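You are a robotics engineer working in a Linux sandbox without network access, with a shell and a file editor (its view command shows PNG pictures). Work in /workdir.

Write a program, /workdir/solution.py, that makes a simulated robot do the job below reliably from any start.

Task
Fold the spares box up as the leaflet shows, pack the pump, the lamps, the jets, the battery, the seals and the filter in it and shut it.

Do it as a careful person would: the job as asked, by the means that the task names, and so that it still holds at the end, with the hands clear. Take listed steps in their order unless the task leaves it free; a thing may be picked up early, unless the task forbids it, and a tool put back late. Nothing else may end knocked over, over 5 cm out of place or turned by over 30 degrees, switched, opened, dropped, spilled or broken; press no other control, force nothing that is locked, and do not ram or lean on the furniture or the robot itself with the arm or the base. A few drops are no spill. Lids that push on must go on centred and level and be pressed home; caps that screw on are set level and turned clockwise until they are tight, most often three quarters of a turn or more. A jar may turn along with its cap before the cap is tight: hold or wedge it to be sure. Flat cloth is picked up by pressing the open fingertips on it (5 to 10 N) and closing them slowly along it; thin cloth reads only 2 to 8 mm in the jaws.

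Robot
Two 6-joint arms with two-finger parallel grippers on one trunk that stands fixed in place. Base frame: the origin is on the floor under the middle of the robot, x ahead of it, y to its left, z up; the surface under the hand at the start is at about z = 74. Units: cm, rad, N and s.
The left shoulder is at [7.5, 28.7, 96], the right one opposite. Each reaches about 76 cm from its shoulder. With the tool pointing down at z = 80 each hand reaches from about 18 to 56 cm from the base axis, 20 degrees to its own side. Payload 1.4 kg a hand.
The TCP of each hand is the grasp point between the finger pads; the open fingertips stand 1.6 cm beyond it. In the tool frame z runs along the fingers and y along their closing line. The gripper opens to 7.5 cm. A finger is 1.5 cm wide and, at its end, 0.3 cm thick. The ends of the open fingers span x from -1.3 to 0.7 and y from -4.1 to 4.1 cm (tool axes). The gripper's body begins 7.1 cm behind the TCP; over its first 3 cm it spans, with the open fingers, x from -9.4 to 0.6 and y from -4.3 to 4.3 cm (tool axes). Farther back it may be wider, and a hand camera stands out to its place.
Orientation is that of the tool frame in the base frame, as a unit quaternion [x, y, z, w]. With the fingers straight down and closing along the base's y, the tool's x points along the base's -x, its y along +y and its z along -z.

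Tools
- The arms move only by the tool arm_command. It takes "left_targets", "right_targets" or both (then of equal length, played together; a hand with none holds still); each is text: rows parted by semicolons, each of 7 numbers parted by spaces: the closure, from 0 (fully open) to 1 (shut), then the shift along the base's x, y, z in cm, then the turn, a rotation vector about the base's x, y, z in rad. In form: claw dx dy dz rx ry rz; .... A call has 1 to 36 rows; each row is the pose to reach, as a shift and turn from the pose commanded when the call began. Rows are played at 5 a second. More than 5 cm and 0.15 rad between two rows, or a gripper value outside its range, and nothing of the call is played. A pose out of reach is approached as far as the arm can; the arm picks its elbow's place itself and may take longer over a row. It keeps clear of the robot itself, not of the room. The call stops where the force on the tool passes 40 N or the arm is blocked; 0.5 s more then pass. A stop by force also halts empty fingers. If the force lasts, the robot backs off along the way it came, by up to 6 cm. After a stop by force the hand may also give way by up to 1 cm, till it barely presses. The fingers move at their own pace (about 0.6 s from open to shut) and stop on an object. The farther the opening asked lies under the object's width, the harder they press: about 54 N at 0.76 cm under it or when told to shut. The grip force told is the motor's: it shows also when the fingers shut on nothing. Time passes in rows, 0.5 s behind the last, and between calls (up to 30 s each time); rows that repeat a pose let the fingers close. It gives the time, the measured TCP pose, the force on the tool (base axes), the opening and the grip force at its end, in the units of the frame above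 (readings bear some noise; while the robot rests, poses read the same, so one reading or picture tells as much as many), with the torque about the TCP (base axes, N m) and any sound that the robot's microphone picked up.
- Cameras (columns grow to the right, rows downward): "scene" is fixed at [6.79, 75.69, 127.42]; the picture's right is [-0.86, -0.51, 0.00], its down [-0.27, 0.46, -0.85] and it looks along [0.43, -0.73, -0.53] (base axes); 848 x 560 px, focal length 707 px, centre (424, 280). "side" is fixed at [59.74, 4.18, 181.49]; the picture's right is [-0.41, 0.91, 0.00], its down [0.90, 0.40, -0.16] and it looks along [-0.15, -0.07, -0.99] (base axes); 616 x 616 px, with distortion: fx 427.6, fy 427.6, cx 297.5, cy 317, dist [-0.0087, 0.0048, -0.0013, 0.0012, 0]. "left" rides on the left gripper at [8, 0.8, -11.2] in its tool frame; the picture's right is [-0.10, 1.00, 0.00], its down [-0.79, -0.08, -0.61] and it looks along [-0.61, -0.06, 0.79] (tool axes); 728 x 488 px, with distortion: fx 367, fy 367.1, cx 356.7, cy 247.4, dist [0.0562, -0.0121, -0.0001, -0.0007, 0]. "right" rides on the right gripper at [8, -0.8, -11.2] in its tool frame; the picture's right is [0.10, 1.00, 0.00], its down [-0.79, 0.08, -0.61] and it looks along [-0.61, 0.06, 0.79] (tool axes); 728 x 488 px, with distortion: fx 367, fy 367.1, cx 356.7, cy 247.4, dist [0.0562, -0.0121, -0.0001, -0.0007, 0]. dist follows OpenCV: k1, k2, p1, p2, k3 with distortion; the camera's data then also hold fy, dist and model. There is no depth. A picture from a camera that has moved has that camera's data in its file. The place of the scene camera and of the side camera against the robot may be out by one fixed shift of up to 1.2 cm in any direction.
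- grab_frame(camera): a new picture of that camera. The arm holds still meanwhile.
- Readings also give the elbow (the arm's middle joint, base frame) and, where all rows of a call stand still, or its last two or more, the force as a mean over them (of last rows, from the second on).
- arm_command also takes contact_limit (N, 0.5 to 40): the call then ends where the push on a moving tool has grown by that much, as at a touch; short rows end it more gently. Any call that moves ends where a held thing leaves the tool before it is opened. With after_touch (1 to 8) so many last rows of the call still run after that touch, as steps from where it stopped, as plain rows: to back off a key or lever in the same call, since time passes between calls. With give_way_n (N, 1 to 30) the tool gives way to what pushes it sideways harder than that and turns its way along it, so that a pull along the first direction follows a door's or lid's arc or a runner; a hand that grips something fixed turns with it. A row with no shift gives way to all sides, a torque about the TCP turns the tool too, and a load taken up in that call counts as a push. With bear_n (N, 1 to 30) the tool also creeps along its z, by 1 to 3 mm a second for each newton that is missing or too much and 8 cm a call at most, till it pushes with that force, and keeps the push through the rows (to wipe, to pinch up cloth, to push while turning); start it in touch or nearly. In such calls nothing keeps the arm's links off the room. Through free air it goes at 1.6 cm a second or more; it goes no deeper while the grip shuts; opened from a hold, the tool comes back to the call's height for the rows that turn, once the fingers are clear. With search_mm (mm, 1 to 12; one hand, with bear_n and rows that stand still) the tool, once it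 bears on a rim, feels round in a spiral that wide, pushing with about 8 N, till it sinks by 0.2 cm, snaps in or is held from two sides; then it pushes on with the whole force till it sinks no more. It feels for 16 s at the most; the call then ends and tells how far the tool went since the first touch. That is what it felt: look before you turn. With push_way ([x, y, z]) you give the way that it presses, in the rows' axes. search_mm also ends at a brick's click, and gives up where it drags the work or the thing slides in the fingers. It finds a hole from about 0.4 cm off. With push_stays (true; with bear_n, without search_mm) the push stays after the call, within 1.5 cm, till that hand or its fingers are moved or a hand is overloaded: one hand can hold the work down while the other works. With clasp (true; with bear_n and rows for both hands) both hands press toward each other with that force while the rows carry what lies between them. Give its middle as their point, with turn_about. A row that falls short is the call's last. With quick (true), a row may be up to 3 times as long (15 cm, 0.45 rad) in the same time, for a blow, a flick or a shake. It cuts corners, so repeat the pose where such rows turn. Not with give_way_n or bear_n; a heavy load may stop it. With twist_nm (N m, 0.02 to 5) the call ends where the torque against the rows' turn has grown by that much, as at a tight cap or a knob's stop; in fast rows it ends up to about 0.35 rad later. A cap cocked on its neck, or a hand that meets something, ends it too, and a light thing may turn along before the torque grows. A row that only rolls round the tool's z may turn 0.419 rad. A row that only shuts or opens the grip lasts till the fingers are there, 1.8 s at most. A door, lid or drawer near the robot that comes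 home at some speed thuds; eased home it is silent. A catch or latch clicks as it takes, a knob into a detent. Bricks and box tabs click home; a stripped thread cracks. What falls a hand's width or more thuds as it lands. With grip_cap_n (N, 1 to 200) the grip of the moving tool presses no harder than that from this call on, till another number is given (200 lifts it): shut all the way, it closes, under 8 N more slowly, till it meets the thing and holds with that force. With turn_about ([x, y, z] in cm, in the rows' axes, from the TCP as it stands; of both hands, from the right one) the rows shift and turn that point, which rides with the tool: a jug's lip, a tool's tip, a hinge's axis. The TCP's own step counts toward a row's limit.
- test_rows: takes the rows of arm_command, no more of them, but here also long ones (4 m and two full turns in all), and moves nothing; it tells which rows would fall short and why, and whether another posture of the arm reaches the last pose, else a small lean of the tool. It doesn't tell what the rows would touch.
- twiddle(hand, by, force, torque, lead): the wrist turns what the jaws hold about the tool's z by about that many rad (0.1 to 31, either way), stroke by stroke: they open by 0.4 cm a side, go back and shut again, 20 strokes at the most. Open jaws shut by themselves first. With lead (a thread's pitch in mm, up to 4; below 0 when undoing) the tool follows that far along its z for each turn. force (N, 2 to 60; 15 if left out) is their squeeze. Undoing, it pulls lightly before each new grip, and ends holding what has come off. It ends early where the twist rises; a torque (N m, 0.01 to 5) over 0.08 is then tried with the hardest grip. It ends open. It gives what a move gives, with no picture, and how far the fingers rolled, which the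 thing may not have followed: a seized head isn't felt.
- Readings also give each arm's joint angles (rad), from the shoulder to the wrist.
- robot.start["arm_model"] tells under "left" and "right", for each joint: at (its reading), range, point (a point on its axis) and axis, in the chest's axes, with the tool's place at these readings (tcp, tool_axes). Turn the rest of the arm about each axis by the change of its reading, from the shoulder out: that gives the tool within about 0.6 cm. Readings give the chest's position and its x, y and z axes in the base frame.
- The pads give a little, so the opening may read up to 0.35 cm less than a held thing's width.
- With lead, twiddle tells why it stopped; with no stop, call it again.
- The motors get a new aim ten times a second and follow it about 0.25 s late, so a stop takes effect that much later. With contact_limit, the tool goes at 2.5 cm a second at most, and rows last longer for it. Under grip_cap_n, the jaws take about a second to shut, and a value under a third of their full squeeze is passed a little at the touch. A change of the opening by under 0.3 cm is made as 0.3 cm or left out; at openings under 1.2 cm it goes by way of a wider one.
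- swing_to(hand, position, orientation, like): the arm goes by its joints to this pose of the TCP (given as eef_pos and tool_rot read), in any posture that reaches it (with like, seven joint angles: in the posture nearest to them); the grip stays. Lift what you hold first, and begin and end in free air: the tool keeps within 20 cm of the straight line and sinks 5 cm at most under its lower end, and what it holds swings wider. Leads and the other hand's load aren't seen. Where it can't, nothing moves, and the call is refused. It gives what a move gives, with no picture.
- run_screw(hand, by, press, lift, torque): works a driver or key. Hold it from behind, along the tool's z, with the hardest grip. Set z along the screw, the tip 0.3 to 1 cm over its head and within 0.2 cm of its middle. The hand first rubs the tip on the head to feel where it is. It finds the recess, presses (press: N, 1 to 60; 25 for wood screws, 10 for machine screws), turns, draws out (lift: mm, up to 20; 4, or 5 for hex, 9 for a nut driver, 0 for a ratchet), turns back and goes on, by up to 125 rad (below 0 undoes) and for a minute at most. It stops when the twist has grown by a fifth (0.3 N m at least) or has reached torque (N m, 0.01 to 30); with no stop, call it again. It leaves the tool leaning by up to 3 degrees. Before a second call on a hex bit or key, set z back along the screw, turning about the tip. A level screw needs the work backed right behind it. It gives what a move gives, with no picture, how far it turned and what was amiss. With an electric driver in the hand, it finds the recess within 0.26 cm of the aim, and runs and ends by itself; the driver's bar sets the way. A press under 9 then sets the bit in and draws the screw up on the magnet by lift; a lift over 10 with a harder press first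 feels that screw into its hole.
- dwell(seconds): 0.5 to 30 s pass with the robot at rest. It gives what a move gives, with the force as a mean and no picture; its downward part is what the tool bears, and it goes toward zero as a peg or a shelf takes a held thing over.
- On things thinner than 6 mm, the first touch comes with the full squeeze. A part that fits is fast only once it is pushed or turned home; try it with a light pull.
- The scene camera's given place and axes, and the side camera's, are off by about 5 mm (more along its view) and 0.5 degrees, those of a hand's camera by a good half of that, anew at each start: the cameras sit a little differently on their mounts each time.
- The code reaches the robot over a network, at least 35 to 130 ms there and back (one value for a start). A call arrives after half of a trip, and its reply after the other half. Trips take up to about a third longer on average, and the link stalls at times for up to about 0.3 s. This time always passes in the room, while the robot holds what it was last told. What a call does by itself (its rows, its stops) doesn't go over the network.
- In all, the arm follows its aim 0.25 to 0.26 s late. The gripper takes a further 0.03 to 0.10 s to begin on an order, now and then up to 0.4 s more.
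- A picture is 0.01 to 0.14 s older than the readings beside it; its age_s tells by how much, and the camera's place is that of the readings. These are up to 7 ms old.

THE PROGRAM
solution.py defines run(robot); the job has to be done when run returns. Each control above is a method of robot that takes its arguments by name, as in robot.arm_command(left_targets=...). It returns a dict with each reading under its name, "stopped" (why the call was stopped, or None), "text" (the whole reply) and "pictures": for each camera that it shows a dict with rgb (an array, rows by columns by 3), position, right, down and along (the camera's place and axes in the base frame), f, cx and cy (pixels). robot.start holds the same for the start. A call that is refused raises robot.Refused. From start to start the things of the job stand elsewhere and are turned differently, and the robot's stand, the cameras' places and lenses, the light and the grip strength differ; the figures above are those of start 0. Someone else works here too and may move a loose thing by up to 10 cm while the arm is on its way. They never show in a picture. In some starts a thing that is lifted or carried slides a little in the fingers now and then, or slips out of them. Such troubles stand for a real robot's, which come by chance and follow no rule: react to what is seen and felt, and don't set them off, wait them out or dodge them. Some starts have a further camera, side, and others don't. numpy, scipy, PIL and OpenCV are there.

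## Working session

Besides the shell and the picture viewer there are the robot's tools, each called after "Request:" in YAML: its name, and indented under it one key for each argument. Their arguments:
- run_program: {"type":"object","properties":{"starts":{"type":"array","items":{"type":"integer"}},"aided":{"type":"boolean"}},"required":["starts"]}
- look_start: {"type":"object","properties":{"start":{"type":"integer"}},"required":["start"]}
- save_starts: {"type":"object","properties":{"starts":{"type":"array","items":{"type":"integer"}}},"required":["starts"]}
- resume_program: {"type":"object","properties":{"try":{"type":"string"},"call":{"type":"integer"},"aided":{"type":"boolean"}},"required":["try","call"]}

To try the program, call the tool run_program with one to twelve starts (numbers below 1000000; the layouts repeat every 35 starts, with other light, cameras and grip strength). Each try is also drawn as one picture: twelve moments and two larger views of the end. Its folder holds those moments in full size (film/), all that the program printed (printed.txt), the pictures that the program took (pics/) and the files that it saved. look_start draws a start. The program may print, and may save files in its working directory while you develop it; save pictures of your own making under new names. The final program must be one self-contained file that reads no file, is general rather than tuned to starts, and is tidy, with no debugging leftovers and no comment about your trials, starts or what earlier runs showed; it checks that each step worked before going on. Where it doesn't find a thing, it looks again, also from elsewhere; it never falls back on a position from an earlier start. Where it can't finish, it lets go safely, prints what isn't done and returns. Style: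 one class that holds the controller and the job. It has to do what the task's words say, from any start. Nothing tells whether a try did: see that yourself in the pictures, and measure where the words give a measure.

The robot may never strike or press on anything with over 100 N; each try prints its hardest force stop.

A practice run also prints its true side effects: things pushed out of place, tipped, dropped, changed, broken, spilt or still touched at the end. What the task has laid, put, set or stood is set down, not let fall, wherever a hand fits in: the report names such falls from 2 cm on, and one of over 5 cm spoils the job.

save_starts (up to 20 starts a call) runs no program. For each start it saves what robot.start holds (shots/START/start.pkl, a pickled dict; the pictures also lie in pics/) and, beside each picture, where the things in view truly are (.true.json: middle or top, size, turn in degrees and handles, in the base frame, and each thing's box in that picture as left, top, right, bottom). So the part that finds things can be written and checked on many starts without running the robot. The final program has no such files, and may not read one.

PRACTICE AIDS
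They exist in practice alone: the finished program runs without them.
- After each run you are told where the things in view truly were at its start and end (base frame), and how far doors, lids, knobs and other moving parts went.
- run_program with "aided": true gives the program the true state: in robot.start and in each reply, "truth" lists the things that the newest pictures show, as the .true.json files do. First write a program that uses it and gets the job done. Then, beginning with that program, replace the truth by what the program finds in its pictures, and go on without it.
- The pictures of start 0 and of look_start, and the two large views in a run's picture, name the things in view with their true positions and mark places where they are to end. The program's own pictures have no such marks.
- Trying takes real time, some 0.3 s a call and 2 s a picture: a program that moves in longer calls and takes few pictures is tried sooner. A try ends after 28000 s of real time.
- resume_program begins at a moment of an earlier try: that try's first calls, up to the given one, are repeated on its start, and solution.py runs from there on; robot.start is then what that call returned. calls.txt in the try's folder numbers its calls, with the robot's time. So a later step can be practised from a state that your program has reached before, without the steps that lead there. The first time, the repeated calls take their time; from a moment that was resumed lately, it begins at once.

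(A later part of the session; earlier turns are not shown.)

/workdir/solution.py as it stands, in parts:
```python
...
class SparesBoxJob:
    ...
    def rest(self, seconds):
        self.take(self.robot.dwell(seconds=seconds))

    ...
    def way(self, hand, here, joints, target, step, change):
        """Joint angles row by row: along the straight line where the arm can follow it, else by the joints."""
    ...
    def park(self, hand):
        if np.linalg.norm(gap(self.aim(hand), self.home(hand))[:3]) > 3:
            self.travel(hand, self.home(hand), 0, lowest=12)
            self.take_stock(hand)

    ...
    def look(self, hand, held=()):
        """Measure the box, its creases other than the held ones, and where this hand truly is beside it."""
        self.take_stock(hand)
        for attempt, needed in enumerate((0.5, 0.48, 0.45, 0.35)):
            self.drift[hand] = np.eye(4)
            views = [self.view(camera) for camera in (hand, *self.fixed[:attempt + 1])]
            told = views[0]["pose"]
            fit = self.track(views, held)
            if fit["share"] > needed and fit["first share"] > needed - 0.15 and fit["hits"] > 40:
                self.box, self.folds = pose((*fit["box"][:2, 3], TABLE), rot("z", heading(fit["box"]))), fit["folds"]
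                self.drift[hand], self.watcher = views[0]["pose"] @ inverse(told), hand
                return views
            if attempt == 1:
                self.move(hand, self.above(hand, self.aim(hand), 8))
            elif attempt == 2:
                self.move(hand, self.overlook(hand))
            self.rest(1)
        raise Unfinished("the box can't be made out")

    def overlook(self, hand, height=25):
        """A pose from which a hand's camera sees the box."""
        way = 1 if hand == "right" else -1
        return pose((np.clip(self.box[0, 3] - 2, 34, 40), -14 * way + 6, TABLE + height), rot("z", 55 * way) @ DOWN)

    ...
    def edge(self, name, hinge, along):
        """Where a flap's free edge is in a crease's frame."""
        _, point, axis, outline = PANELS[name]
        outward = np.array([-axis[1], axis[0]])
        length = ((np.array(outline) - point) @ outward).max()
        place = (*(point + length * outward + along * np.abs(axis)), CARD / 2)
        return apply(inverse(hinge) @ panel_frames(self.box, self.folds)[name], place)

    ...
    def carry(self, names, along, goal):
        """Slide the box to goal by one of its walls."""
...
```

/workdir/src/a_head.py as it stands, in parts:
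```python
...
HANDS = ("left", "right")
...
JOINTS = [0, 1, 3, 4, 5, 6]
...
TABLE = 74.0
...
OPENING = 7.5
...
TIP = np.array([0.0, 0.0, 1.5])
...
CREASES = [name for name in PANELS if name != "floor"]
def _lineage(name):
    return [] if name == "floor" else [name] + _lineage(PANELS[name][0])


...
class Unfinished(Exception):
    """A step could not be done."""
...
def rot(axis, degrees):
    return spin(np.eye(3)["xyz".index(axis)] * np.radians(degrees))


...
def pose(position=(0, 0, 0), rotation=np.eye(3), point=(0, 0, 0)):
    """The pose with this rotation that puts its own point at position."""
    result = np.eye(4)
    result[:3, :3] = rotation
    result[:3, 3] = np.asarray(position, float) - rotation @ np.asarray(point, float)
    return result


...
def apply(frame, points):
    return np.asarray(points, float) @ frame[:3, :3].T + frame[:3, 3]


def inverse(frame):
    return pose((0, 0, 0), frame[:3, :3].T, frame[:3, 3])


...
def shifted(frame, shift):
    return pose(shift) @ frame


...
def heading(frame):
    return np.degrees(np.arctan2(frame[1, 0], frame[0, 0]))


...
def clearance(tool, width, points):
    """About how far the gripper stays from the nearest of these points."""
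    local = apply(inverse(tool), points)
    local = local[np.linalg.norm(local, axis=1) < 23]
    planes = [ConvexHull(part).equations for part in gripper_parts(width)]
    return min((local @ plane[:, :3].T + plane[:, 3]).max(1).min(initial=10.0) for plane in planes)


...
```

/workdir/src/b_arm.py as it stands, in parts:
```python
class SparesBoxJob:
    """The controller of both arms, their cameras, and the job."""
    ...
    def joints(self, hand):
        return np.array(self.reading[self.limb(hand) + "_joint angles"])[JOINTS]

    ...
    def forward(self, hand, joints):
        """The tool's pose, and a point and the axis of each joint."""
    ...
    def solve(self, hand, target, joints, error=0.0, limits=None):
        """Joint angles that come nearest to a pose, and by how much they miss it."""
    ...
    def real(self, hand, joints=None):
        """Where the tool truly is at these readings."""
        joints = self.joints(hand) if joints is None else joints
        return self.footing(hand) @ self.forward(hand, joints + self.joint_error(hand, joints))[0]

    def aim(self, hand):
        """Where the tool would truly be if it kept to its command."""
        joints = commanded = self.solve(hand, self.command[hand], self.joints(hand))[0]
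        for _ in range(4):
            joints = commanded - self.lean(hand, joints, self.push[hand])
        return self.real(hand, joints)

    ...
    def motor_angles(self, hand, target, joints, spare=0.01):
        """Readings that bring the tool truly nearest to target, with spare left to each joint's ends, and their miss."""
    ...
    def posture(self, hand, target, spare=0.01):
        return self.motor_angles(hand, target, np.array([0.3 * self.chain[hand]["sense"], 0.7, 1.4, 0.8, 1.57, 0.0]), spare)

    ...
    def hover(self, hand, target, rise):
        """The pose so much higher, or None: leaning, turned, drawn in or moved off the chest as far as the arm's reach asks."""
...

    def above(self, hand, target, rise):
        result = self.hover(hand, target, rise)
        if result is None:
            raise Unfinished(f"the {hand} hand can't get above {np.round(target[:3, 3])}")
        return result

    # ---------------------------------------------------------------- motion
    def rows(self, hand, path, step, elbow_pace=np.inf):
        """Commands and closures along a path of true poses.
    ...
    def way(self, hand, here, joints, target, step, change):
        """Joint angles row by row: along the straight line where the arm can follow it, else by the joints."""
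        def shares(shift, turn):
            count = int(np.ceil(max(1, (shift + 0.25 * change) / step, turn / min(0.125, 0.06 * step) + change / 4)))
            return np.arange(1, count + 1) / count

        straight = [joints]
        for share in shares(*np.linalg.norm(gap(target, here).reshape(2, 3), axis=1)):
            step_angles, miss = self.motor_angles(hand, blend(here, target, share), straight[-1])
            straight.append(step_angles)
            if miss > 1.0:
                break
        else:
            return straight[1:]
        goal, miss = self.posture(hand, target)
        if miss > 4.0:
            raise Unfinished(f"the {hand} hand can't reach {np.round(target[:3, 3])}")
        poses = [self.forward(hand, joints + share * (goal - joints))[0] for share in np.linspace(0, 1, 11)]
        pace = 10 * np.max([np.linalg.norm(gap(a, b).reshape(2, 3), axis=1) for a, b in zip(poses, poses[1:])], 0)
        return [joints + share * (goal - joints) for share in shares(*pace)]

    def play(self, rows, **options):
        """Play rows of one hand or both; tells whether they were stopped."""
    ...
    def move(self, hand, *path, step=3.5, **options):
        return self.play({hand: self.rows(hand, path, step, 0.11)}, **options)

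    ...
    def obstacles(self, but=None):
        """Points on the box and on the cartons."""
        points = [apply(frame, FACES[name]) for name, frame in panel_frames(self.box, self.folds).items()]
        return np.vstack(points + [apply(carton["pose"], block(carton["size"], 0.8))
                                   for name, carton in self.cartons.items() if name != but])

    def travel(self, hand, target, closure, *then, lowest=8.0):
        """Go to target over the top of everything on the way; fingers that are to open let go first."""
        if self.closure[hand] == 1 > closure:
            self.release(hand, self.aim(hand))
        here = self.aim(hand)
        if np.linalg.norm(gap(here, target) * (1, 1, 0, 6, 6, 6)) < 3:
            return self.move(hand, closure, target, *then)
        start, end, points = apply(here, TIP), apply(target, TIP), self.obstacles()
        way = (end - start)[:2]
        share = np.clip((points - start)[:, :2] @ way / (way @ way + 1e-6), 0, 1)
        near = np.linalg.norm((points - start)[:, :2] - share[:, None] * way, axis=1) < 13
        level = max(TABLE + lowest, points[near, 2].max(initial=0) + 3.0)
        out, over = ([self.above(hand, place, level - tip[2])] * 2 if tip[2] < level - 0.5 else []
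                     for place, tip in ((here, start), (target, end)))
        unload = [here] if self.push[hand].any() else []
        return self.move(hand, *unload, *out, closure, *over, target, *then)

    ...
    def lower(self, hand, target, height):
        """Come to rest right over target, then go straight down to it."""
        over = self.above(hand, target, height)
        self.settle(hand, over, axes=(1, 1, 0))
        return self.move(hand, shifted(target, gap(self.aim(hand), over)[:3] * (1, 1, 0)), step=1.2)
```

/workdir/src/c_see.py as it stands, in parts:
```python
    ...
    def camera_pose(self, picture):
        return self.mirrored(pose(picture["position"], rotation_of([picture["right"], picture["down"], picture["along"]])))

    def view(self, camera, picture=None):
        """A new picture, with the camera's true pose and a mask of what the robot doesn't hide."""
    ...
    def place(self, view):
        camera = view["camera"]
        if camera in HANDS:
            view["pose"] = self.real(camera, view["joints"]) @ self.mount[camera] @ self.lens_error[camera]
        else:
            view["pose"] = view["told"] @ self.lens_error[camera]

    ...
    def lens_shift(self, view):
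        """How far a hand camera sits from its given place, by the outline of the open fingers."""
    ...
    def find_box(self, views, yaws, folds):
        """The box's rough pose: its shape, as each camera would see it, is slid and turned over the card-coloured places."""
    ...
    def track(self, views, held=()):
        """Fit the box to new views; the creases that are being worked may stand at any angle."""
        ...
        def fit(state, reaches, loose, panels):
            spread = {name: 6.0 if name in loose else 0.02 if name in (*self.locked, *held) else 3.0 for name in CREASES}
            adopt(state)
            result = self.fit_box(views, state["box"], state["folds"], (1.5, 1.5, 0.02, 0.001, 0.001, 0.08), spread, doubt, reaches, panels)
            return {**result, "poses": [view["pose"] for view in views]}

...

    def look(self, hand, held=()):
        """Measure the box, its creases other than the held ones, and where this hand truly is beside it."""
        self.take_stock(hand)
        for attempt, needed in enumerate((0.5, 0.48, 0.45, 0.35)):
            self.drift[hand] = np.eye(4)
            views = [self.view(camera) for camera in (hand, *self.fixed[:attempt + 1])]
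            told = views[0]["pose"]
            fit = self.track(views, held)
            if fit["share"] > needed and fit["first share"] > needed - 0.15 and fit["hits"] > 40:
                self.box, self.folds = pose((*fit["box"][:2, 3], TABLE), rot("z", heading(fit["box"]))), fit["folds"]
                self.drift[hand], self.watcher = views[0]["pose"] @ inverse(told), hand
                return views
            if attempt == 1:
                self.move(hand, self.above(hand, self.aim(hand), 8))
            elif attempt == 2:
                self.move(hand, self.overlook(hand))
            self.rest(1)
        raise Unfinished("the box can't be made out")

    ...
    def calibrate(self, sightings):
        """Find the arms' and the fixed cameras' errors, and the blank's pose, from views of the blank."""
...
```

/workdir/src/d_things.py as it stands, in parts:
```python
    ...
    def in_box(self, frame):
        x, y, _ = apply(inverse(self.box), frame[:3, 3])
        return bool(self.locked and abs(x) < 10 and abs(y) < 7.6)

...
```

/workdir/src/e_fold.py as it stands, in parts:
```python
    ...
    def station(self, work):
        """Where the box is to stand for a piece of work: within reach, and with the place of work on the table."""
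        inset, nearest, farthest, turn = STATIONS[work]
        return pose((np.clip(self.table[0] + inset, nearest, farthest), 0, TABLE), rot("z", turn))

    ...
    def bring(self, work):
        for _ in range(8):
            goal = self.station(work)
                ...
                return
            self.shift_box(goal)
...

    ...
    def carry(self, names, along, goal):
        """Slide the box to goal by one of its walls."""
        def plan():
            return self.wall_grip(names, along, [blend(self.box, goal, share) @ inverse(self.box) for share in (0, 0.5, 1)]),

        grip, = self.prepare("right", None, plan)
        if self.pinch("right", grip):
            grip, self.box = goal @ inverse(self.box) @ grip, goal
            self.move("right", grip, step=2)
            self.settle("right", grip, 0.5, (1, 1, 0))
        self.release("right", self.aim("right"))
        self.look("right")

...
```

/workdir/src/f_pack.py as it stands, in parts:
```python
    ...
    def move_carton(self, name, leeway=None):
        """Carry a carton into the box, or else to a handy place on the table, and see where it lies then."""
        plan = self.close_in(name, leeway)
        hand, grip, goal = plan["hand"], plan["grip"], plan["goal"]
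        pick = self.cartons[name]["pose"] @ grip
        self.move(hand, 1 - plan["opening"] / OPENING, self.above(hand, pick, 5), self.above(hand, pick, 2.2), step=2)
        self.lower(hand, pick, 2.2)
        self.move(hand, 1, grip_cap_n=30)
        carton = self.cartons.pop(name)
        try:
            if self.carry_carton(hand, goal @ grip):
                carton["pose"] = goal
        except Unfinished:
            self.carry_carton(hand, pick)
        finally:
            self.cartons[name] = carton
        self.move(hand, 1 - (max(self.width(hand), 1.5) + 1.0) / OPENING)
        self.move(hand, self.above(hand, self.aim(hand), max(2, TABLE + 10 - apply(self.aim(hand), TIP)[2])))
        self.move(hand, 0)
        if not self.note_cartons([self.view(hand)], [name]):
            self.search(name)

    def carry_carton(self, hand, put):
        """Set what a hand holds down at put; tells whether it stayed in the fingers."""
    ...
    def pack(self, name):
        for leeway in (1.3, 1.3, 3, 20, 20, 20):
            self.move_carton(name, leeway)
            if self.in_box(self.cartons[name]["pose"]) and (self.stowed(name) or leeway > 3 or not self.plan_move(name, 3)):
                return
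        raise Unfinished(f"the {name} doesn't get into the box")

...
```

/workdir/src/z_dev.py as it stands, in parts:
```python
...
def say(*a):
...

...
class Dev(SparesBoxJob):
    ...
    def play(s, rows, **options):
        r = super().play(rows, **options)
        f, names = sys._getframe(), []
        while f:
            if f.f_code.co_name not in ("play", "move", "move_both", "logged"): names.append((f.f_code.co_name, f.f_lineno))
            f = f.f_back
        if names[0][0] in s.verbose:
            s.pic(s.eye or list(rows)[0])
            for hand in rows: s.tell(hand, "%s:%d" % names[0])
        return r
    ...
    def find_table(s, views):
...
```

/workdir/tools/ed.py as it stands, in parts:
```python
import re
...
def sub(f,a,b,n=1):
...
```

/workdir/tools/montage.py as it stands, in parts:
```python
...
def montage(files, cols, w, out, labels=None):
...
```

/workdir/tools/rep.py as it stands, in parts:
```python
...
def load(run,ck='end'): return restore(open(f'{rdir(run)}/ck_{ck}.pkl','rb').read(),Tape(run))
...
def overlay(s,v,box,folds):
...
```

```bash
cd /workdir && ls runs/130_start126/pics | grep png | sort -n | head -40 | tr '\n' ' '; for n in 605_right 609_left 611_left 619_left 627_left 632_left 640_left; do echo; echo -n $n; cut -c1-170 runs/130_start126/pics/$n.json; done; cat runs/130_start126/printed.txt
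```

```text
000_left.png 000_right.png 000_scene.png 000_side.png 002_left.png 003_right.png 004_scene.png 005_side.png 006_scene.png 007_side.png 008_left.png 009_right.png 011_left.png 013_left.png 016_left.png 018_left.png 020_left.png 023_left.png 025_left.png 028_left.png 030_left.png 034_right.png 036_right.png 038_right.png 041_right.png 043_right.png 045_right.png 048_right.png 050_right.png 052_right.png 055_scene.png 058_right.png 071_right.png 075_left.png 077_left.png 090_left.png 094_right.png 095_scene.png 107_right.png 108_scene.png 
605_right{"position": [36.25, -15.64, 100.9], "right": [-0.9016, 0.4325, -0.0033], "down": [0.3441, 0.7218, 0.6004], "along": [0.262, 0.5402, -0.7996], "f": 367.0, "cx": 356.7, "c

609_left{"position": [57.88, 48.23, 97.28], "right": [-0.781, -0.6239, -0.0283], "down": [-0.5747, 0.7001, 0.4237], "along": [-0.2446, 0.3472, -0.9053], "f": 367.0, "cx": 356.7, 

611_left{"position": [57.15, 49.67, 97.82], "right": [-0.7797, -0.625, -0.0387], "down": [-0.6102, 0.7446, 0.2705], "along": [-0.1402, 0.2345, -0.962], "f": 367.0, "cx": 356.7, "

619_left{"position": [37.72, 6.87, 98.32], "right": [0.9847, -0.1588, -0.0713], "down": [-0.1343, -0.9538, 0.2689], "along": [-0.1106, -0.2552, -0.9605], "f": 367.0, "cx": 356.7,

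627_left{"position": [35.41, 8.98, 105.7], "right": [0.9855, -0.1618, 0.0511], "down": [-0.1695, -0.9228, 0.3461], "along": [-0.0088, -0.3497, -0.9368], "f": 367.0, "cx": 356.7, 

632_left{"position": [35.52, 26.8, 109.7], "right": [0.8717, 0.49, -0.0105], "down": [0.3931, -0.6861, 0.6121], "along": [0.2928, -0.5377, -0.7907], "f": 367.0, "cx": 356.7, "cy"

640_left{"position": [27.05, 0.05, 97.66], "right": [0.998, 0.0607, 0.0201], "down": [0.0454, -0.8949, 0.444], "along": [0.0449, -0.4422, -0.8958], "f": 367.0, "cx": 356.7, "cy":
Once more, since the box can't be made out.
Stopped: the box can't be made out. Not done: packing the pump; packing the lamps; packing the jets; packing the battery; packing the seals; packing the filter; seeing that all is packed; shutting the lid.
```

```bash
cd /workdir && cat > tmp/r1.py <<'E'
import sys;sys.path.insert(0,'/workdir/tools')
from rep import *
P='/workdir/runs/130_start126/pics/'
class Fake:
    class Refused(Exception): pass
    start=pickle.load(open('/workdir/shots/126/start.pkl','rb'))
def pic(n):
    d=json.load(open(P+n+'.json'));d['rgb']=np.array(Image.open(P+n+'.png').convert('RGB'));return d
s=SparesBoxJob(Fake());s.reading=dict(s.reading)
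def setj(hand,j):
    a=np.array(s.reading[hand+'_joint angles']);a[JOINTS]=j;s.reading[hand+'_joint angles']=a;s.command[hand]=s.forward(hand,j)[0]
def V(n,width=7.5):
    cam=n.split('_')[1];d=pic(n)
    if cam in HANDS:
        setj(cam,s.posture(cam,s.camera_pose(d)@inverse(s.mount[cam]))[0]);s.reading[cam+'_width']=width
    return s.view(cam,d)
def home(h): setj(h,s.posture(h,s.home(h))[0]);s.reading[h+'_width']=7.5
for h in HANDS: home(h)
s.box=s.find_box([V(n) for n in ('002_left','003_right','004_scene','005_side')],np.arange(0,360,4),s.folds)
views=[V(n) for n in '006_scene 007_side 008_left 009_right 011_left 013_left 016_left 018_left 020_left 023_left 025_left 028_left 030_left'.split()]
home('left')
views+=[V(n) for n in '034_right 036_right 038_right 041_right 043_right 045_right 048_right 050_right 052_right'.split()]
home('right')
for h in HANDS: s.lens_error[h]=pose(np.median([s.lens_shift(v) for v in views if v['camera']==h],0))
s.calibrate([x for x in map(s.locate_view,views) if x])
for v in views: s.place(v)
s.table=s.find_table(views);print('box',s.box[:2,3],heading(s.box),'table',s.table)
s.locked=[name for name in CREASES if _lineage(name)[-1]!="back" and name[0]!="back ear"]
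s.folds.update(dict.fromkeys(s.locked,90.0));s.folds.update({('back ear',1):88,('back ear',-1):88,('wing',1):88,('wing',-1):88,'flap':59,'back':50})
s.box=s.station('lid');s.working=('back',)
f=s.track([V('605_right'),V('606_scene')]);s.box,s.folds=f['box'],f['folds'];s.working=()
print(s.box[:2,3],heading(s.box),f['share'],{k:round(v) for k,v in s.folds.items() if k not in s.locked})
home('right')
d={k:v for k,v in s.__dict__.items() if k!='robot'};d['reading']={k:v for k,v in s.reading.items() if k!='pictures'}
pickle.dump(d,open('/workdir/tmp/s126.pkl','wb'))
E
python3 tmp/r1.py
cat > tmp/r2.py <<'E'
src=open('/workdir/tmp/r1.py').read().split("for h in HANDS: home(h)")[0];exec(src)
s.__dict__.update(pickle.load(open('/workdir/tmp/s126.pkl','rb')))
E
cat > tmp/r3.py <<'E'
exec(open('/workdir/tmp/r2.py').read())
V('619_left',3.6);hover=s.real('left');print('hover',apply(hover,TIP),s.joints('left'))
V('611_left');over=s.real('left');print('over',apply(over,TIP),s.joints('left'))
pick=shifted(over,(0,0,-8));setj('left',s.posture('left',pick)[0]);s.closure['left']=1
R=[]
s.play=lambda rows,**k:R.extend(rows['left'])
s.travel('left',hover,1,lowest=5)
pts=s.obstacles();print(len(R),'top',pts[:,2].max())
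j=s.joints('left')
for c,_,_ in R:
    j=s.solve('left',c,j)[0];t=s.real('left',j)
    print(apply(t,TIP),j,round(clearance(t,3.6,pts),1))
E
python3 tmp/r3.py
```

```text
box [50.62  6.11] 32.348351254303715 table (np.float64(33.30000000000001), np.float64(-47.59999999999965), np.float64(71.20000000000203))Traceback (most recent call last):
  File "/workdir/tmp/r1.py", line 28, in <module>
    s.locked=[name for name in CREASES if _lineage(name)[-1]!="back" and name[0]!="back ear"]
                                          ^^^^^^^^
NameError: name '_lineage' is not defined
Traceback (most recent call last):
  File "/workdir/tmp/r3.py", line 1, in <module>
    exec(open('/workdir/tmp/r2.py').read())
    ~~~~^^^^^^^^^^^^^^^^^^^^^^^^^^^^^^^^^^^
  File "<string>", line 2, in <module>
FileNotFoundError: [Errno 2] No such file or directory: '/workdir/tmp/s126.pkl'
```

```bash
cd /workdir && sed -i 's/^from rep import \*$/from rep import *;from rep import _lineage/' tmp/r1.py && python3 tmp/r1.py && python3 tmp/r3.py
```

```text
box [50.62  6.11] 32.348351254303715 table (np.float64(33.30000000000001), np.float64(-47.59999999999965), np.float64(71.20000000000203))
[41.76 -0.81] -4.263153350914522 0.7235772357723578 {'back': 41, 'lid': -1, 'flap': 60, ('wing', 1): 88, ('back ear', 1): 90, ('wing', -1): 89, ('back ear', -1): 88}
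hover [36.15  4.44 83.69] [ 0.9   1.01  0.97  1.48  1.79 -0.71]
over [56.01 52.18 83.16] [-0.63  1.11  0.78  1.19  1.18  1.72]
46 top 91.96165575662597
[55.41 51.91 78.46] [-0.63  1.12  0.94  1.01  1.18  1.72] 10.0
[54.81 51.64 81.76] [-0.63  1.04  0.96  1.07  1.18  1.71] 10.0
[54.2  51.38 85.06] [-0.64  0.98  0.96  1.15  1.18  1.71] 10.0
[53.6  51.11 88.36] [-0.64  0.93  0.92  1.24  1.18  1.71] 10.0
[53.   50.84 91.66] [-0.64  0.89  0.86  1.34  1.18  1.7 ] 10.0
[52.69 50.71 93.31] [-0.64  0.88  0.82  1.39  1.18  1.7 ] 10.0
[52.39 50.57 94.96] [-0.65  0.87  0.76  1.46  1.18  1.7 ] 10.0
[52.39 50.57 94.96] [-0.65  0.87  0.76  1.46  1.18  1.7 ] 10.0
[52.71 48.32 94.79] [-0.6   0.86  0.77  1.46  1.2   1.63] 10.0
[52.9  46.09 94.61] [-0.55  0.86  0.78  1.46  1.22  1.56] 10.0
[52.96 43.91 94.44] [-0.5   0.85  0.79  1.46  1.24  1.48] 10.0
[52.92 41.78 94.27] [-0.46  0.84  0.81  1.46  1.26  1.41] 10.0
[52.76 39.72 94.1 ] [-0.41  0.83  0.82  1.46  1.28  1.34] 10.0
[52.51 37.71 93.94] [-0.36  0.83  0.83  1.46  1.3   1.27] 10.0
[52.16 35.78 93.78] [-0.31  0.82  0.84  1.46  1.32  1.2 ] 10.0
[51.74 33.92 93.64] [-0.27  0.81  0.85  1.46  1.34  1.12] 9.2
[51.24 32.14 93.5 ] [-0.22  0.8   0.87  1.47  1.35  1.05] 7.6
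[50.68 30.44 93.38] [-0.17  0.8   0.88  1.47  1.37  0.98] 5.9
[50.06 28.82 93.27] [-0.12  0.79  0.89  1.47  1.39  0.91] 4.1
[49.4  27.28 93.17] [-0.08  0.78  0.9   1.47  1.41  0.84] 2.8
[48.71 25.81 93.08] [-0.03  0.77  0.91  1.47  1.43  0.76] 1.7
[47.99 24.43 93.02] [0.02 0.77 0.93 1.47 1.45 0.69] 1.2
[47.25 23.12 92.96] [0.07 0.76 0.94 1.47 1.47 0.62] 1.0
[46.49 21.87 92.93] [0.11 0.75 0.95 1.47 1.49 0.55] 1.0
[45.73 20.7  92.91] [0.16 0.74 0.96 1.47 1.51 0.48] 0.8
[44.97 19.58 92.91] [0.21 0.73 0.97 1.48 1.53 0.4 ] 0.8
[44.21 18.52 92.93] [0.26 0.73 0.99 1.48 1.55 0.33] 1.4
[43.47 17.5  92.97] [0.3  0.72 1.   1.48 1.57 0.26] 2.5
[42.73 16.53 93.02] [0.35 0.71 1.01 1.48 1.59 0.19] 3.4
[42.   15.59 93.1 ] [0.4  0.7  1.02 1.48 1.61 0.12] 4.0
[41.29 14.68 93.19] [0.45 0.7  1.03 1.48 1.63 0.04] 4.4
[40.59 13.79 93.3 ] [ 0.49  0.69  1.05  1.48  1.65 -0.03] 4.9
[39.9  12.91 93.43] [ 0.54  0.68  1.06  1.48  1.67 -0.1 ] 5.5
[39.22 12.05 93.57] [ 0.59  0.67  1.07  1.48  1.69 -0.17] 6.2
[38.55 11.19 93.73] [ 0.64  0.67  1.08  1.48  1.71 -0.25] 6.7
[37.88 10.32 93.91] [ 0.68  0.66  1.09  1.49  1.73 -0.32] 7.0
[37.22  9.46 94.1 ] [ 0.73  0.65  1.11  1.49  1.75 -0.39] 7.2
[36.54  8.58 94.3 ] [ 0.78  0.64  1.12  1.49  1.77 -0.46] 7.6
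[35.86  7.7  94.51] [ 0.83  0.63  1.13  1.49  1.79 -0.53] 8.1
[35.16  6.8  94.73] [ 0.87  0.63  1.14  1.49  1.81 -0.61] 8.6
[34.43  5.89 94.96] [ 0.92  0.62  1.15  1.49  1.83 -0.68] 9.2
[34.43  5.89 94.96] [ 0.92  0.62  1.15  1.49  1.83 -0.68] 9.2
[34.86  5.53 92.14] [ 0.91  0.7   1.14  1.47  1.82 -0.69] 7.8
[35.29  5.17 89.32] [ 0.91  0.79  1.11  1.46  1.81 -0.7 ] 6.5
[35.72  4.8  86.5 ] [ 0.9   0.9   1.05  1.46  1.8  -0.71] 5.8
[36.15  4.44 83.69] [ 0.9   1.01  0.97  1.48  1.79 -0.71] 3.7
```

```bash
cd /workdir && cat > tmp/r4.py <<'E'
exec(open('/workdir/tmp/r2.py').read())
import time
from montage import montage
ims=[];lab=[]
for names in (('619_left','620_scene'),('622_left','623_scene','624_side'),('627_left','628_scene','629_side'),('632_left','633_scene','634_side')):
    views=[V(n,3.6) for n in names];t=time.time()
    print('find',[(lambda b:(b[:2,3],round(heading(b))) if b is not None else None)(s.find_box(vs,heading(s.box)+np.arange(-48,49,4),s.folds)) for vs in (views,views[1:])])
    f=s.track(views);print(names,f['box'][:2,3],round(heading(f['box'])),round(f['share'],2),round(f['first share'],2),f['hits'],round(f['folds']['back']),round(time.time()-t,1))
    ims+=[overlay(s,v,f['box'],f['folds']) for v in views[:2]];lab+=list(names[:2])
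montage(ims,4,480,'/workdir/tmp/m.png',lab)
E
python3 tmp/r4.py
```

```text
find [(array([ 35.25, -12.  ]), 20), (array([ 35.25, -12.  ]), 20)]
('619_left', '620_scene') [42.25 -2.41] -3 0.01 0.07 2 39 1.6
find [(array([ 35.25, -12.  ]), 20), (array([ 35.25, -12.  ]), 20)]
('622_left', '623_scene', '624_side') [ 35.23 -12.18] 9 0.57 0.72 132 37 2.5
find [(array([ 35.25, -12.  ]), 20), (array([ 34.5, -12. ]), 16)]
('627_left', '628_scene', '629_side') [ 34.88 -12.52] 12 0.36 0.13 120 38 2.6
find [(array([ 33.75, -12.75]), 16), (array([ 35.25, -12.  ]), 20)]
('632_left', '633_scene', '634_side') [ 35.19 -12.2 ] 9 0.64 0.67 255 36 2.7
```

View /workdir/tmp/m.png

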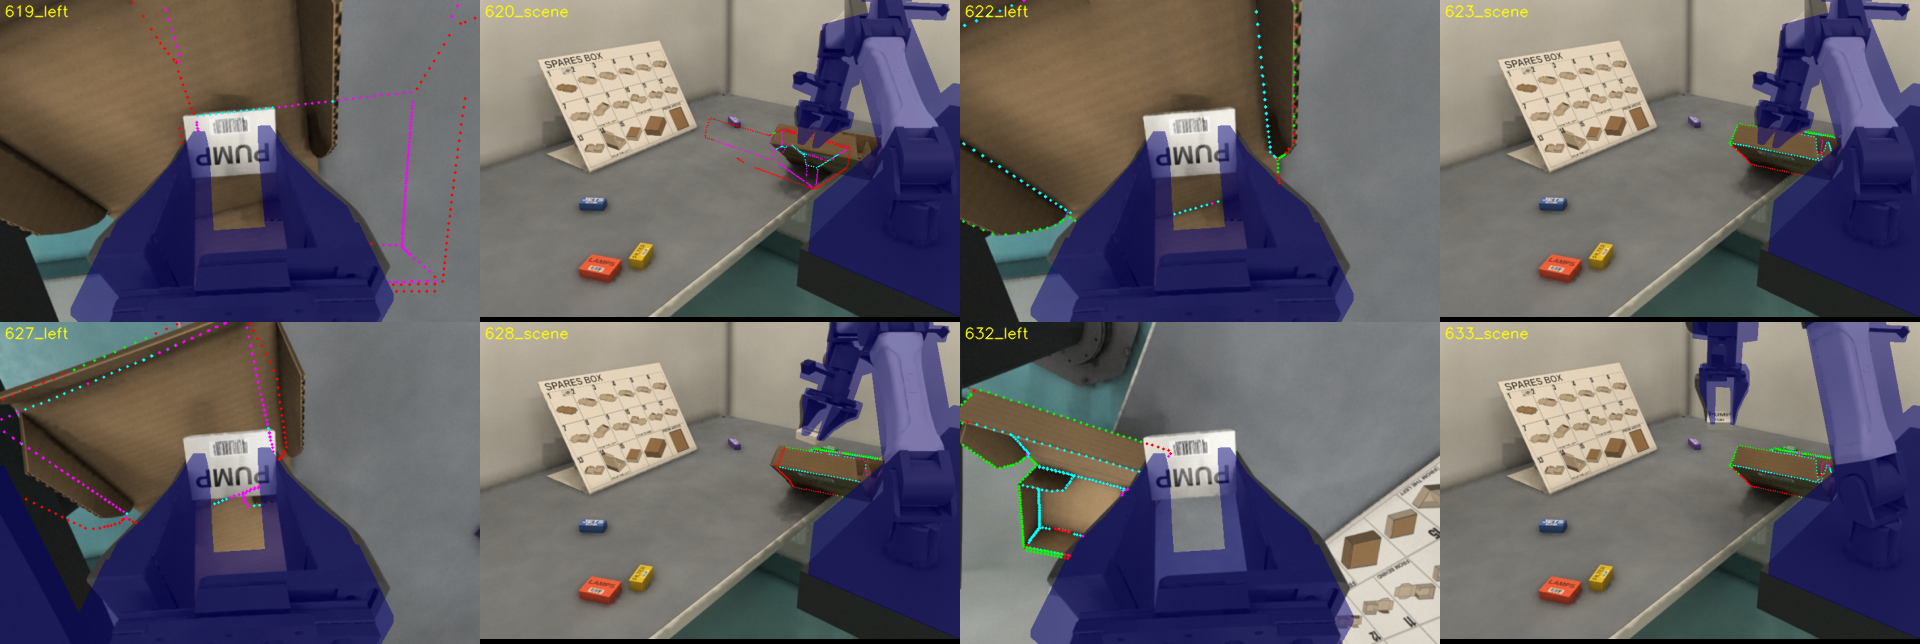

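```bash
cd /workdir && cat > tmp/e7.py <<'E'
import sys;sys.path.insert(0,'/workdir/tools')
from ed import *
sub(B,'''        """Joint angles row by row: along the straight line where the arm can follow it, else by the joints."""
''','''        """Joint angles row by row: along the straight line where the arm can follow it, else by the joints, but no lower."""
''')
sub(B,'''        return [joints + share * (goal - joints) for share in shares(*pace)]
''','''        heights, result = [apply(self.real(hand, angles), TIP)[2] for angles in (joints, goal)], []
        for share in shares(*pace):
            angles = joints + share * (goal - joints)
            tool = self.real(hand, angles)
            sag = np.interp(share, (0, 1), heights) - apply(tool, TIP)[2]
            result.append(self.motor_angles(hand, shifted(tool, (0, 0, sag)), angles)[0] if sag > 0.1 else angles)
        return result
''')
sub(B,'''        level = max(TABLE + lowest, points[near, 2].max(initial=0) + 3.0)
        out, over = ([self.above(hand, place, level - tip[2])] * 2 if tip[2] < level - 0.5 else []
                     for place, tip in ((here, start), (target, end)))
''','''        top = points[near, 2].max(initial=0)
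        level = max(TABLE + lowest, top + 3.0)
        # The raised lid is given more room, as far as the arm's reach allows.
        spare = 2.5 * (top > TABLE + 10)
        out, over = ([self.above(hand, place, level - tip[2], spare)] * 2 if tip[2] < level + spare - 0.5 else []
                     for place, tip in ((here, start), (target, end)))
''')
sub(B,'''    def above(self, hand, target, rise):
        result = self.hover(hand, target, rise)
        if result is None:
            raise Unfinished(f"the {hand} hand can't get above {np.round(target[:3, 3])}")
        return result
''','''    def above(self, hand, target, rise, spare=0.0):
        for extra in (spare, spare / 2, 0) if spare else (0,):
            result = self.hover(hand, target, max(rise + extra, 0))
            if result is not None:
                return result
        raise Unfinished(f"the {hand} hand can't get above {np.round(target[:3, 3])}")
''')
sub(C,'''                self.box, self.folds = pose((*fit["box"][:2, 3], TABLE), rot("z", heading(fit["box"]))), fit["folds"]
                self.drift[hand], self.watcher = views[0]["pose"] @ inverse(told), hand
''','''                self.note_box(pose((*fit["box"][:2, 3], TABLE), rot("z", heading(fit["box"]))))
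                self.folds, self.drift[hand], self.watcher = fit["folds"], views[0]["pose"] @ inverse(told), hand
''')
sub(C,'''    def look(self, hand, held=()):''','''    def note_box(self, box):
        """Take over a new pose of the box; the cartons in it have gone along."""
        for carton in self.cartons.values():
            if self.in_box(carton["pose"]):
                carton["pose"] = box @ inverse(self.box) @ carton["pose"]
        self.box = box

    def look(self, hand, held=()):''')
sub(E,'''            grip, self.box = goal @ inverse(self.box) @ grip, goal
            self.move("right", grip, step=2)''','''            grip = goal @ inverse(self.box) @ grip
            self.note_box(goal)
            self.move("right", grip, step=2)''')
sub(F,'''            if self.carry_carton(hand, goal @ grip):
                carton["pose"] = goal
        except Unfinished:
            self.carry_carton(hand, pick)
''','''            if self.carry_carton(hand, goal @ grip, not self.in_box(pick)):
                carton["pose"] = self.aim(hand) @ inverse(grip)
        except Unfinished:
            self.carry_carton(hand, pick, False)
''')
E
python3 tmp/e7.py; grep -n "self.above(.*, 0))\|self.box = \|self.box, .* = " src/[b-g]*.py; grep -n "def move_carton" -A 48 src/f_pack.py
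```

```text
src/b_arm.py:18:        self.box = np.eye(4)
src/b_arm.py:42:        self.box = self.mirrored(self.box) @ pose(rotation=rot("z", 180))
src/c_see.py:291:        self.box = box
src/c_see.py:342:            self.box = about(first[:3, 3], np.r_[x[:2], 0, 0, 0, x[2]]) @ first
src/c_see.py:376:                self.box = box
src/e_fold.py:89:        self.box = goal
src/e_fold.py:334:                self.move(hand, self.above(hand, shifted(self.aim(hand), 6 * PANELS[name][2][0] * self.box[:3, 1]), 0))
105:    def move_carton(self, name, leeway=None):
106-        """Carry a carton into the box, or else to a handy place on the table, and see where it lies then."""
107-        plan = self.close_in(name, leeway)
108-        hand, grip, goal = plan["hand"], plan["grip"], plan["goal"]
109-        pick = self.cartons[name]["pose"] @ grip
110-        self.move(hand, 1 - plan["opening"] / OPENING, self.above(hand, pick, 5), self.above(hand, pick, 2.2), step=2)
111-        self.lower(hand, pick, 2.2)
112-        self.move(hand, 1, grip_cap_n=30)
113-        carton = self.cartons.pop(name)
114-        try:
115-            if self.carry_carton(hand, goal @ grip, not self.in_box(pick)):
116-                carton["pose"] = self.aim(hand) @ inverse(grip)
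117-        except Unfinished:
118-            self.carry_carton(hand, pick, False)
119-        finally:
120-            self.cartons[name] = carton
121-        self.move(hand, 1 - (max(self.width(hand), 1.5) + 1.0) / OPENING)
122-        self.move(hand, self.above(hand, self.aim(hand), max(2, TABLE + 10 - apply(self.aim(hand), TIP)[2])))
123-        self.move(hand, 0)
124-        if not self.note_cartons([self.view(hand)], [name]):
125-            self.search(name)
126-
127-    def carry_carton(self, hand, put):
128-        """Set what a hand holds down at put; tells whether it stayed in the fingers."""
129-        def holds():
130-            return self.width(hand) > 1.0
131-
132-        boxed = self.in_box(put)
133-        hover = self.above(hand, put, 8.5 if boxed else 3)
134-        for _ in range(3):
135-            if not holds() or not self.travel(hand, hover, 1, lowest=5):
136-                break
137-        if holds() and boxed:
138-            before = self.box
139-            self.look(hand)
140-            put = self.box @ inverse(before) @ put
141-            self.move(hand, self.above(hand, put, 8.5), self.above(hand, put, 2.6), step=2)
142-        if not holds():
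143-            return False
144-        self.lower(hand, shifted(put, (0, 0, -0.3)), 2.9)
145-        return holds()
146-
147-    def clear_table(self):
148-        """Set aside the cartons that lie where the folding will go on."""
149-        for name in CARTONS:
150-            if name not in self.cartons:
151-                self.search(name)
152-        for _ in range(14):
153-            names = [name for name, carton in self.cartons.items()
```

```bash
cd /workdir && cat > tmp/e8.py <<'E'
import sys;sys.path.insert(0,'/workdir/tools')
from ed import *
sub(F,'''carton["pose"] = self.aim(hand) @ inverse(grip)''','''carton["pose"] = goal''')
sub(F,'''    def carry_carton(self, hand, put):
        """Set what a hand holds down at put; tells whether it stayed in the fingers."""
''','''    def carry_carton(self, hand, put, may_turn_back):
        """Set what a hand holds down at put; tells whether it stayed in the fingers."""
''')
sub(F,'''            self.look(hand)
            put = self.box @ inverse(before) @ put
            self.move(hand, self.above(hand, put, 8.5), self.above(hand, put, 2.6), step=2)
''','''            self.look(hand)
            if may_turn_back and self.box[0, 3] < self.table[0] + 5.5:
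                raise Unfinished("the box has got so near the table's edge that a load would tip it")
            put = self.box @ inverse(before) @ put
            self.travel(hand, self.above(hand, put, 8.5), 1, lowest=5)
            self.move(hand, self.above(hand, put, 2.6), step=2)
''')
sub(F,'''        for leeway in (1.3, 1.3, 3, 20, 20, 20):
            self.move_carton(name, leeway)
''','''        for leeway in (1.3, 1.3, 3, 20, 20, 20):
            self.bring("lid")
            self.move_carton(name, leeway)
''')
sub(Z,'''        if names[0][0] in s.verbose:''','''        if names[0][0] == "travel" and s.table is not None:
            pts = s.obstacles(); pts = pts[pts[:, 2] > TABLE + 3]
            for hand, part in rows.items():
                j = j0[hand]; tools = []
                for c, _, _ in part:
                    j = s.solve(hand, c, j)[0]; tools.append(s.real(hand, j))
                tips = np.array([apply(t, TIP) for t in tools])
                mid = [k for k in range(len(tools)) if min(np.linalg.norm((tips[k] - tips[e])[:2]) for e in (0, -1)) > 5]
                cl = [(clearance(tools[k], OPENING * (1 - part[k][1]), pts), k) for k in mid] if len(pts) else []
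                if cl and min(cl)[0] < 1.8: say("   ! close", s.robot.n, hand, "<".join(n for n, _ in names[1:4]), round(min(cl)[0], 1), "at", apply(inverse(s.box), tips[min(cl)[1]]))
        if names[0][0] in s.verbose:''')
sub(Z,'''        r = super().play(rows, **options)
''','''        j0 = {hand: s.joints(hand) for hand in rows}
        r = super().play(rows, **options)
''')
E
python3 tmp/e8.py; python3 tmp/r3.py | awk 'NR<4 || NR%3==0'; cat exp/q3.py | head -40
```

```text
hover [36.15  4.44 83.69] [ 0.9   1.01  0.97  1.48  1.79 -0.71]
over [56.01 52.18 83.16] [-0.63  1.11  0.78  1.19  1.18  1.72]
47 top 91.96165575662597
[54.27 51.4  84.72] [-0.64  0.95  1.03  1.08  1.17  1.71] 10.0
[52.52 50.63 94.28] [-0.65  0.79  0.94  1.3   1.16  1.7 ] 10.0
[52.25 48.12 97.46] [-0.6   0.76  0.86  1.41  1.18  1.62] 10.0
[52.47 41.63 97.46] [-0.46  0.74  0.86  1.44  1.24  1.41] 10.0
[51.72 35.66 97.46] [-0.32  0.73  0.86  1.47  1.31  1.19] 10.0
[50.24 30.35 97.46] [-0.17  0.71  0.86  1.5   1.37  0.98] 6.8
[48.28 25.77 97.46] [-0.03  0.69  0.87  1.52  1.43  0.76] 5.5
[46.04 21.87 97.42] [0.12 0.66 0.91 1.53 1.49 0.55] 5.1
[43.75 18.57 97.39] [0.26 0.63 0.95 1.53 1.56 0.34] 5.1
[41.56 15.7  97.41] [0.4  0.61 0.99 1.53 1.62 0.12] 5.5
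[39.49 13.06 97.46] [ 0.55  0.59  1.03  1.52  1.68 -0.09] 6.3
[37.48 10.54 97.46] [ 0.69  0.56  1.09  1.5   1.75 -0.31] 7.5
[35.46  7.98 97.46] [ 0.84  0.53  1.16  1.48  1.81 -0.52] 9.4
[34.05  6.22 97.46] [ 0.93  0.51  1.21  1.46  1.85 -0.66] 10.0
[35.31  5.15 89.18] [ 0.91  0.78  1.13  1.43  1.81 -0.69] 6.3
class Exp(Dev):
    tries = 0
    def mode(s):
        return int(abs(s.robot.start["left_eef_pos"][1]) * 100 + s.robot.start["right_eef_pos"][0] * 100 + 0.5) % 4
    def push_back_up(s, hold):
        super().push_back_up(hold)
        if s.done == 20 and s.tries == 1 and s.mode() in (1, 3):
            s.drift["left"] = shifted(s.drift["left"], (0, 0, 0.7))
    def lower_lid(s):
        s.tries += 1
        ease = super().lower_lid()
        say("  MODE", s.mode(), "try", s.tries, "ease", ease)
        return None if s.mode() == 2 and s.tries == 1 else ease
```

```bash
cd /workdir && cat > tmp/e9.py <<'E'
import sys;sys.path.insert(0,'/workdir/tools')
from ed import *
sub(C,'''                self.move(hand, self.overlook(hand))
            self.rest(1)''','''                self.travel(hand, self.overlook(hand), self.closure[hand])
            self.rest(1)''')
E
python3 tmp/e9.py; cat > exp/q4.py <<'E'
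import copy
class Exp(Dev):
    knocked = False
    def mode(s):
        return int(abs(s.robot.start["left_eef_pos"][1]) * 100 + s.robot.start["right_eef_pos"][0] * 100 + 0.5) % 6
    def pack(s, name):
        when, shift, turn = {1: (14, (5, -7), 15), 2: (15, (-4, 4), -12), 3: (17, (1, 8), 15)}.get(s.mode(), (0, 0, 0))
        if s.done == when and not s.knocked:
            s.knocked = True
            box, cartons = s.box, copy.deepcopy(s.cartons)
            place = box[:3, 3] + (*shift, 0); place[0] = max(place[0], s.table[0] + 4.5)
            s.carry(["front"], 0, pose(place, rot("z", heading(box) + turn)))
            say("  MODE", s.mode(), "box moved to", s.box[:2, 3], heading(s.box))
            s.park("right")
            s.box, s.cartons = box, cartons
        super().pack(name)
E
python3 tools/build.py exp/q4.py && python3 -c "import ast;ast.parse(open('solution.py').read())"
```

```text
2270 lines
```

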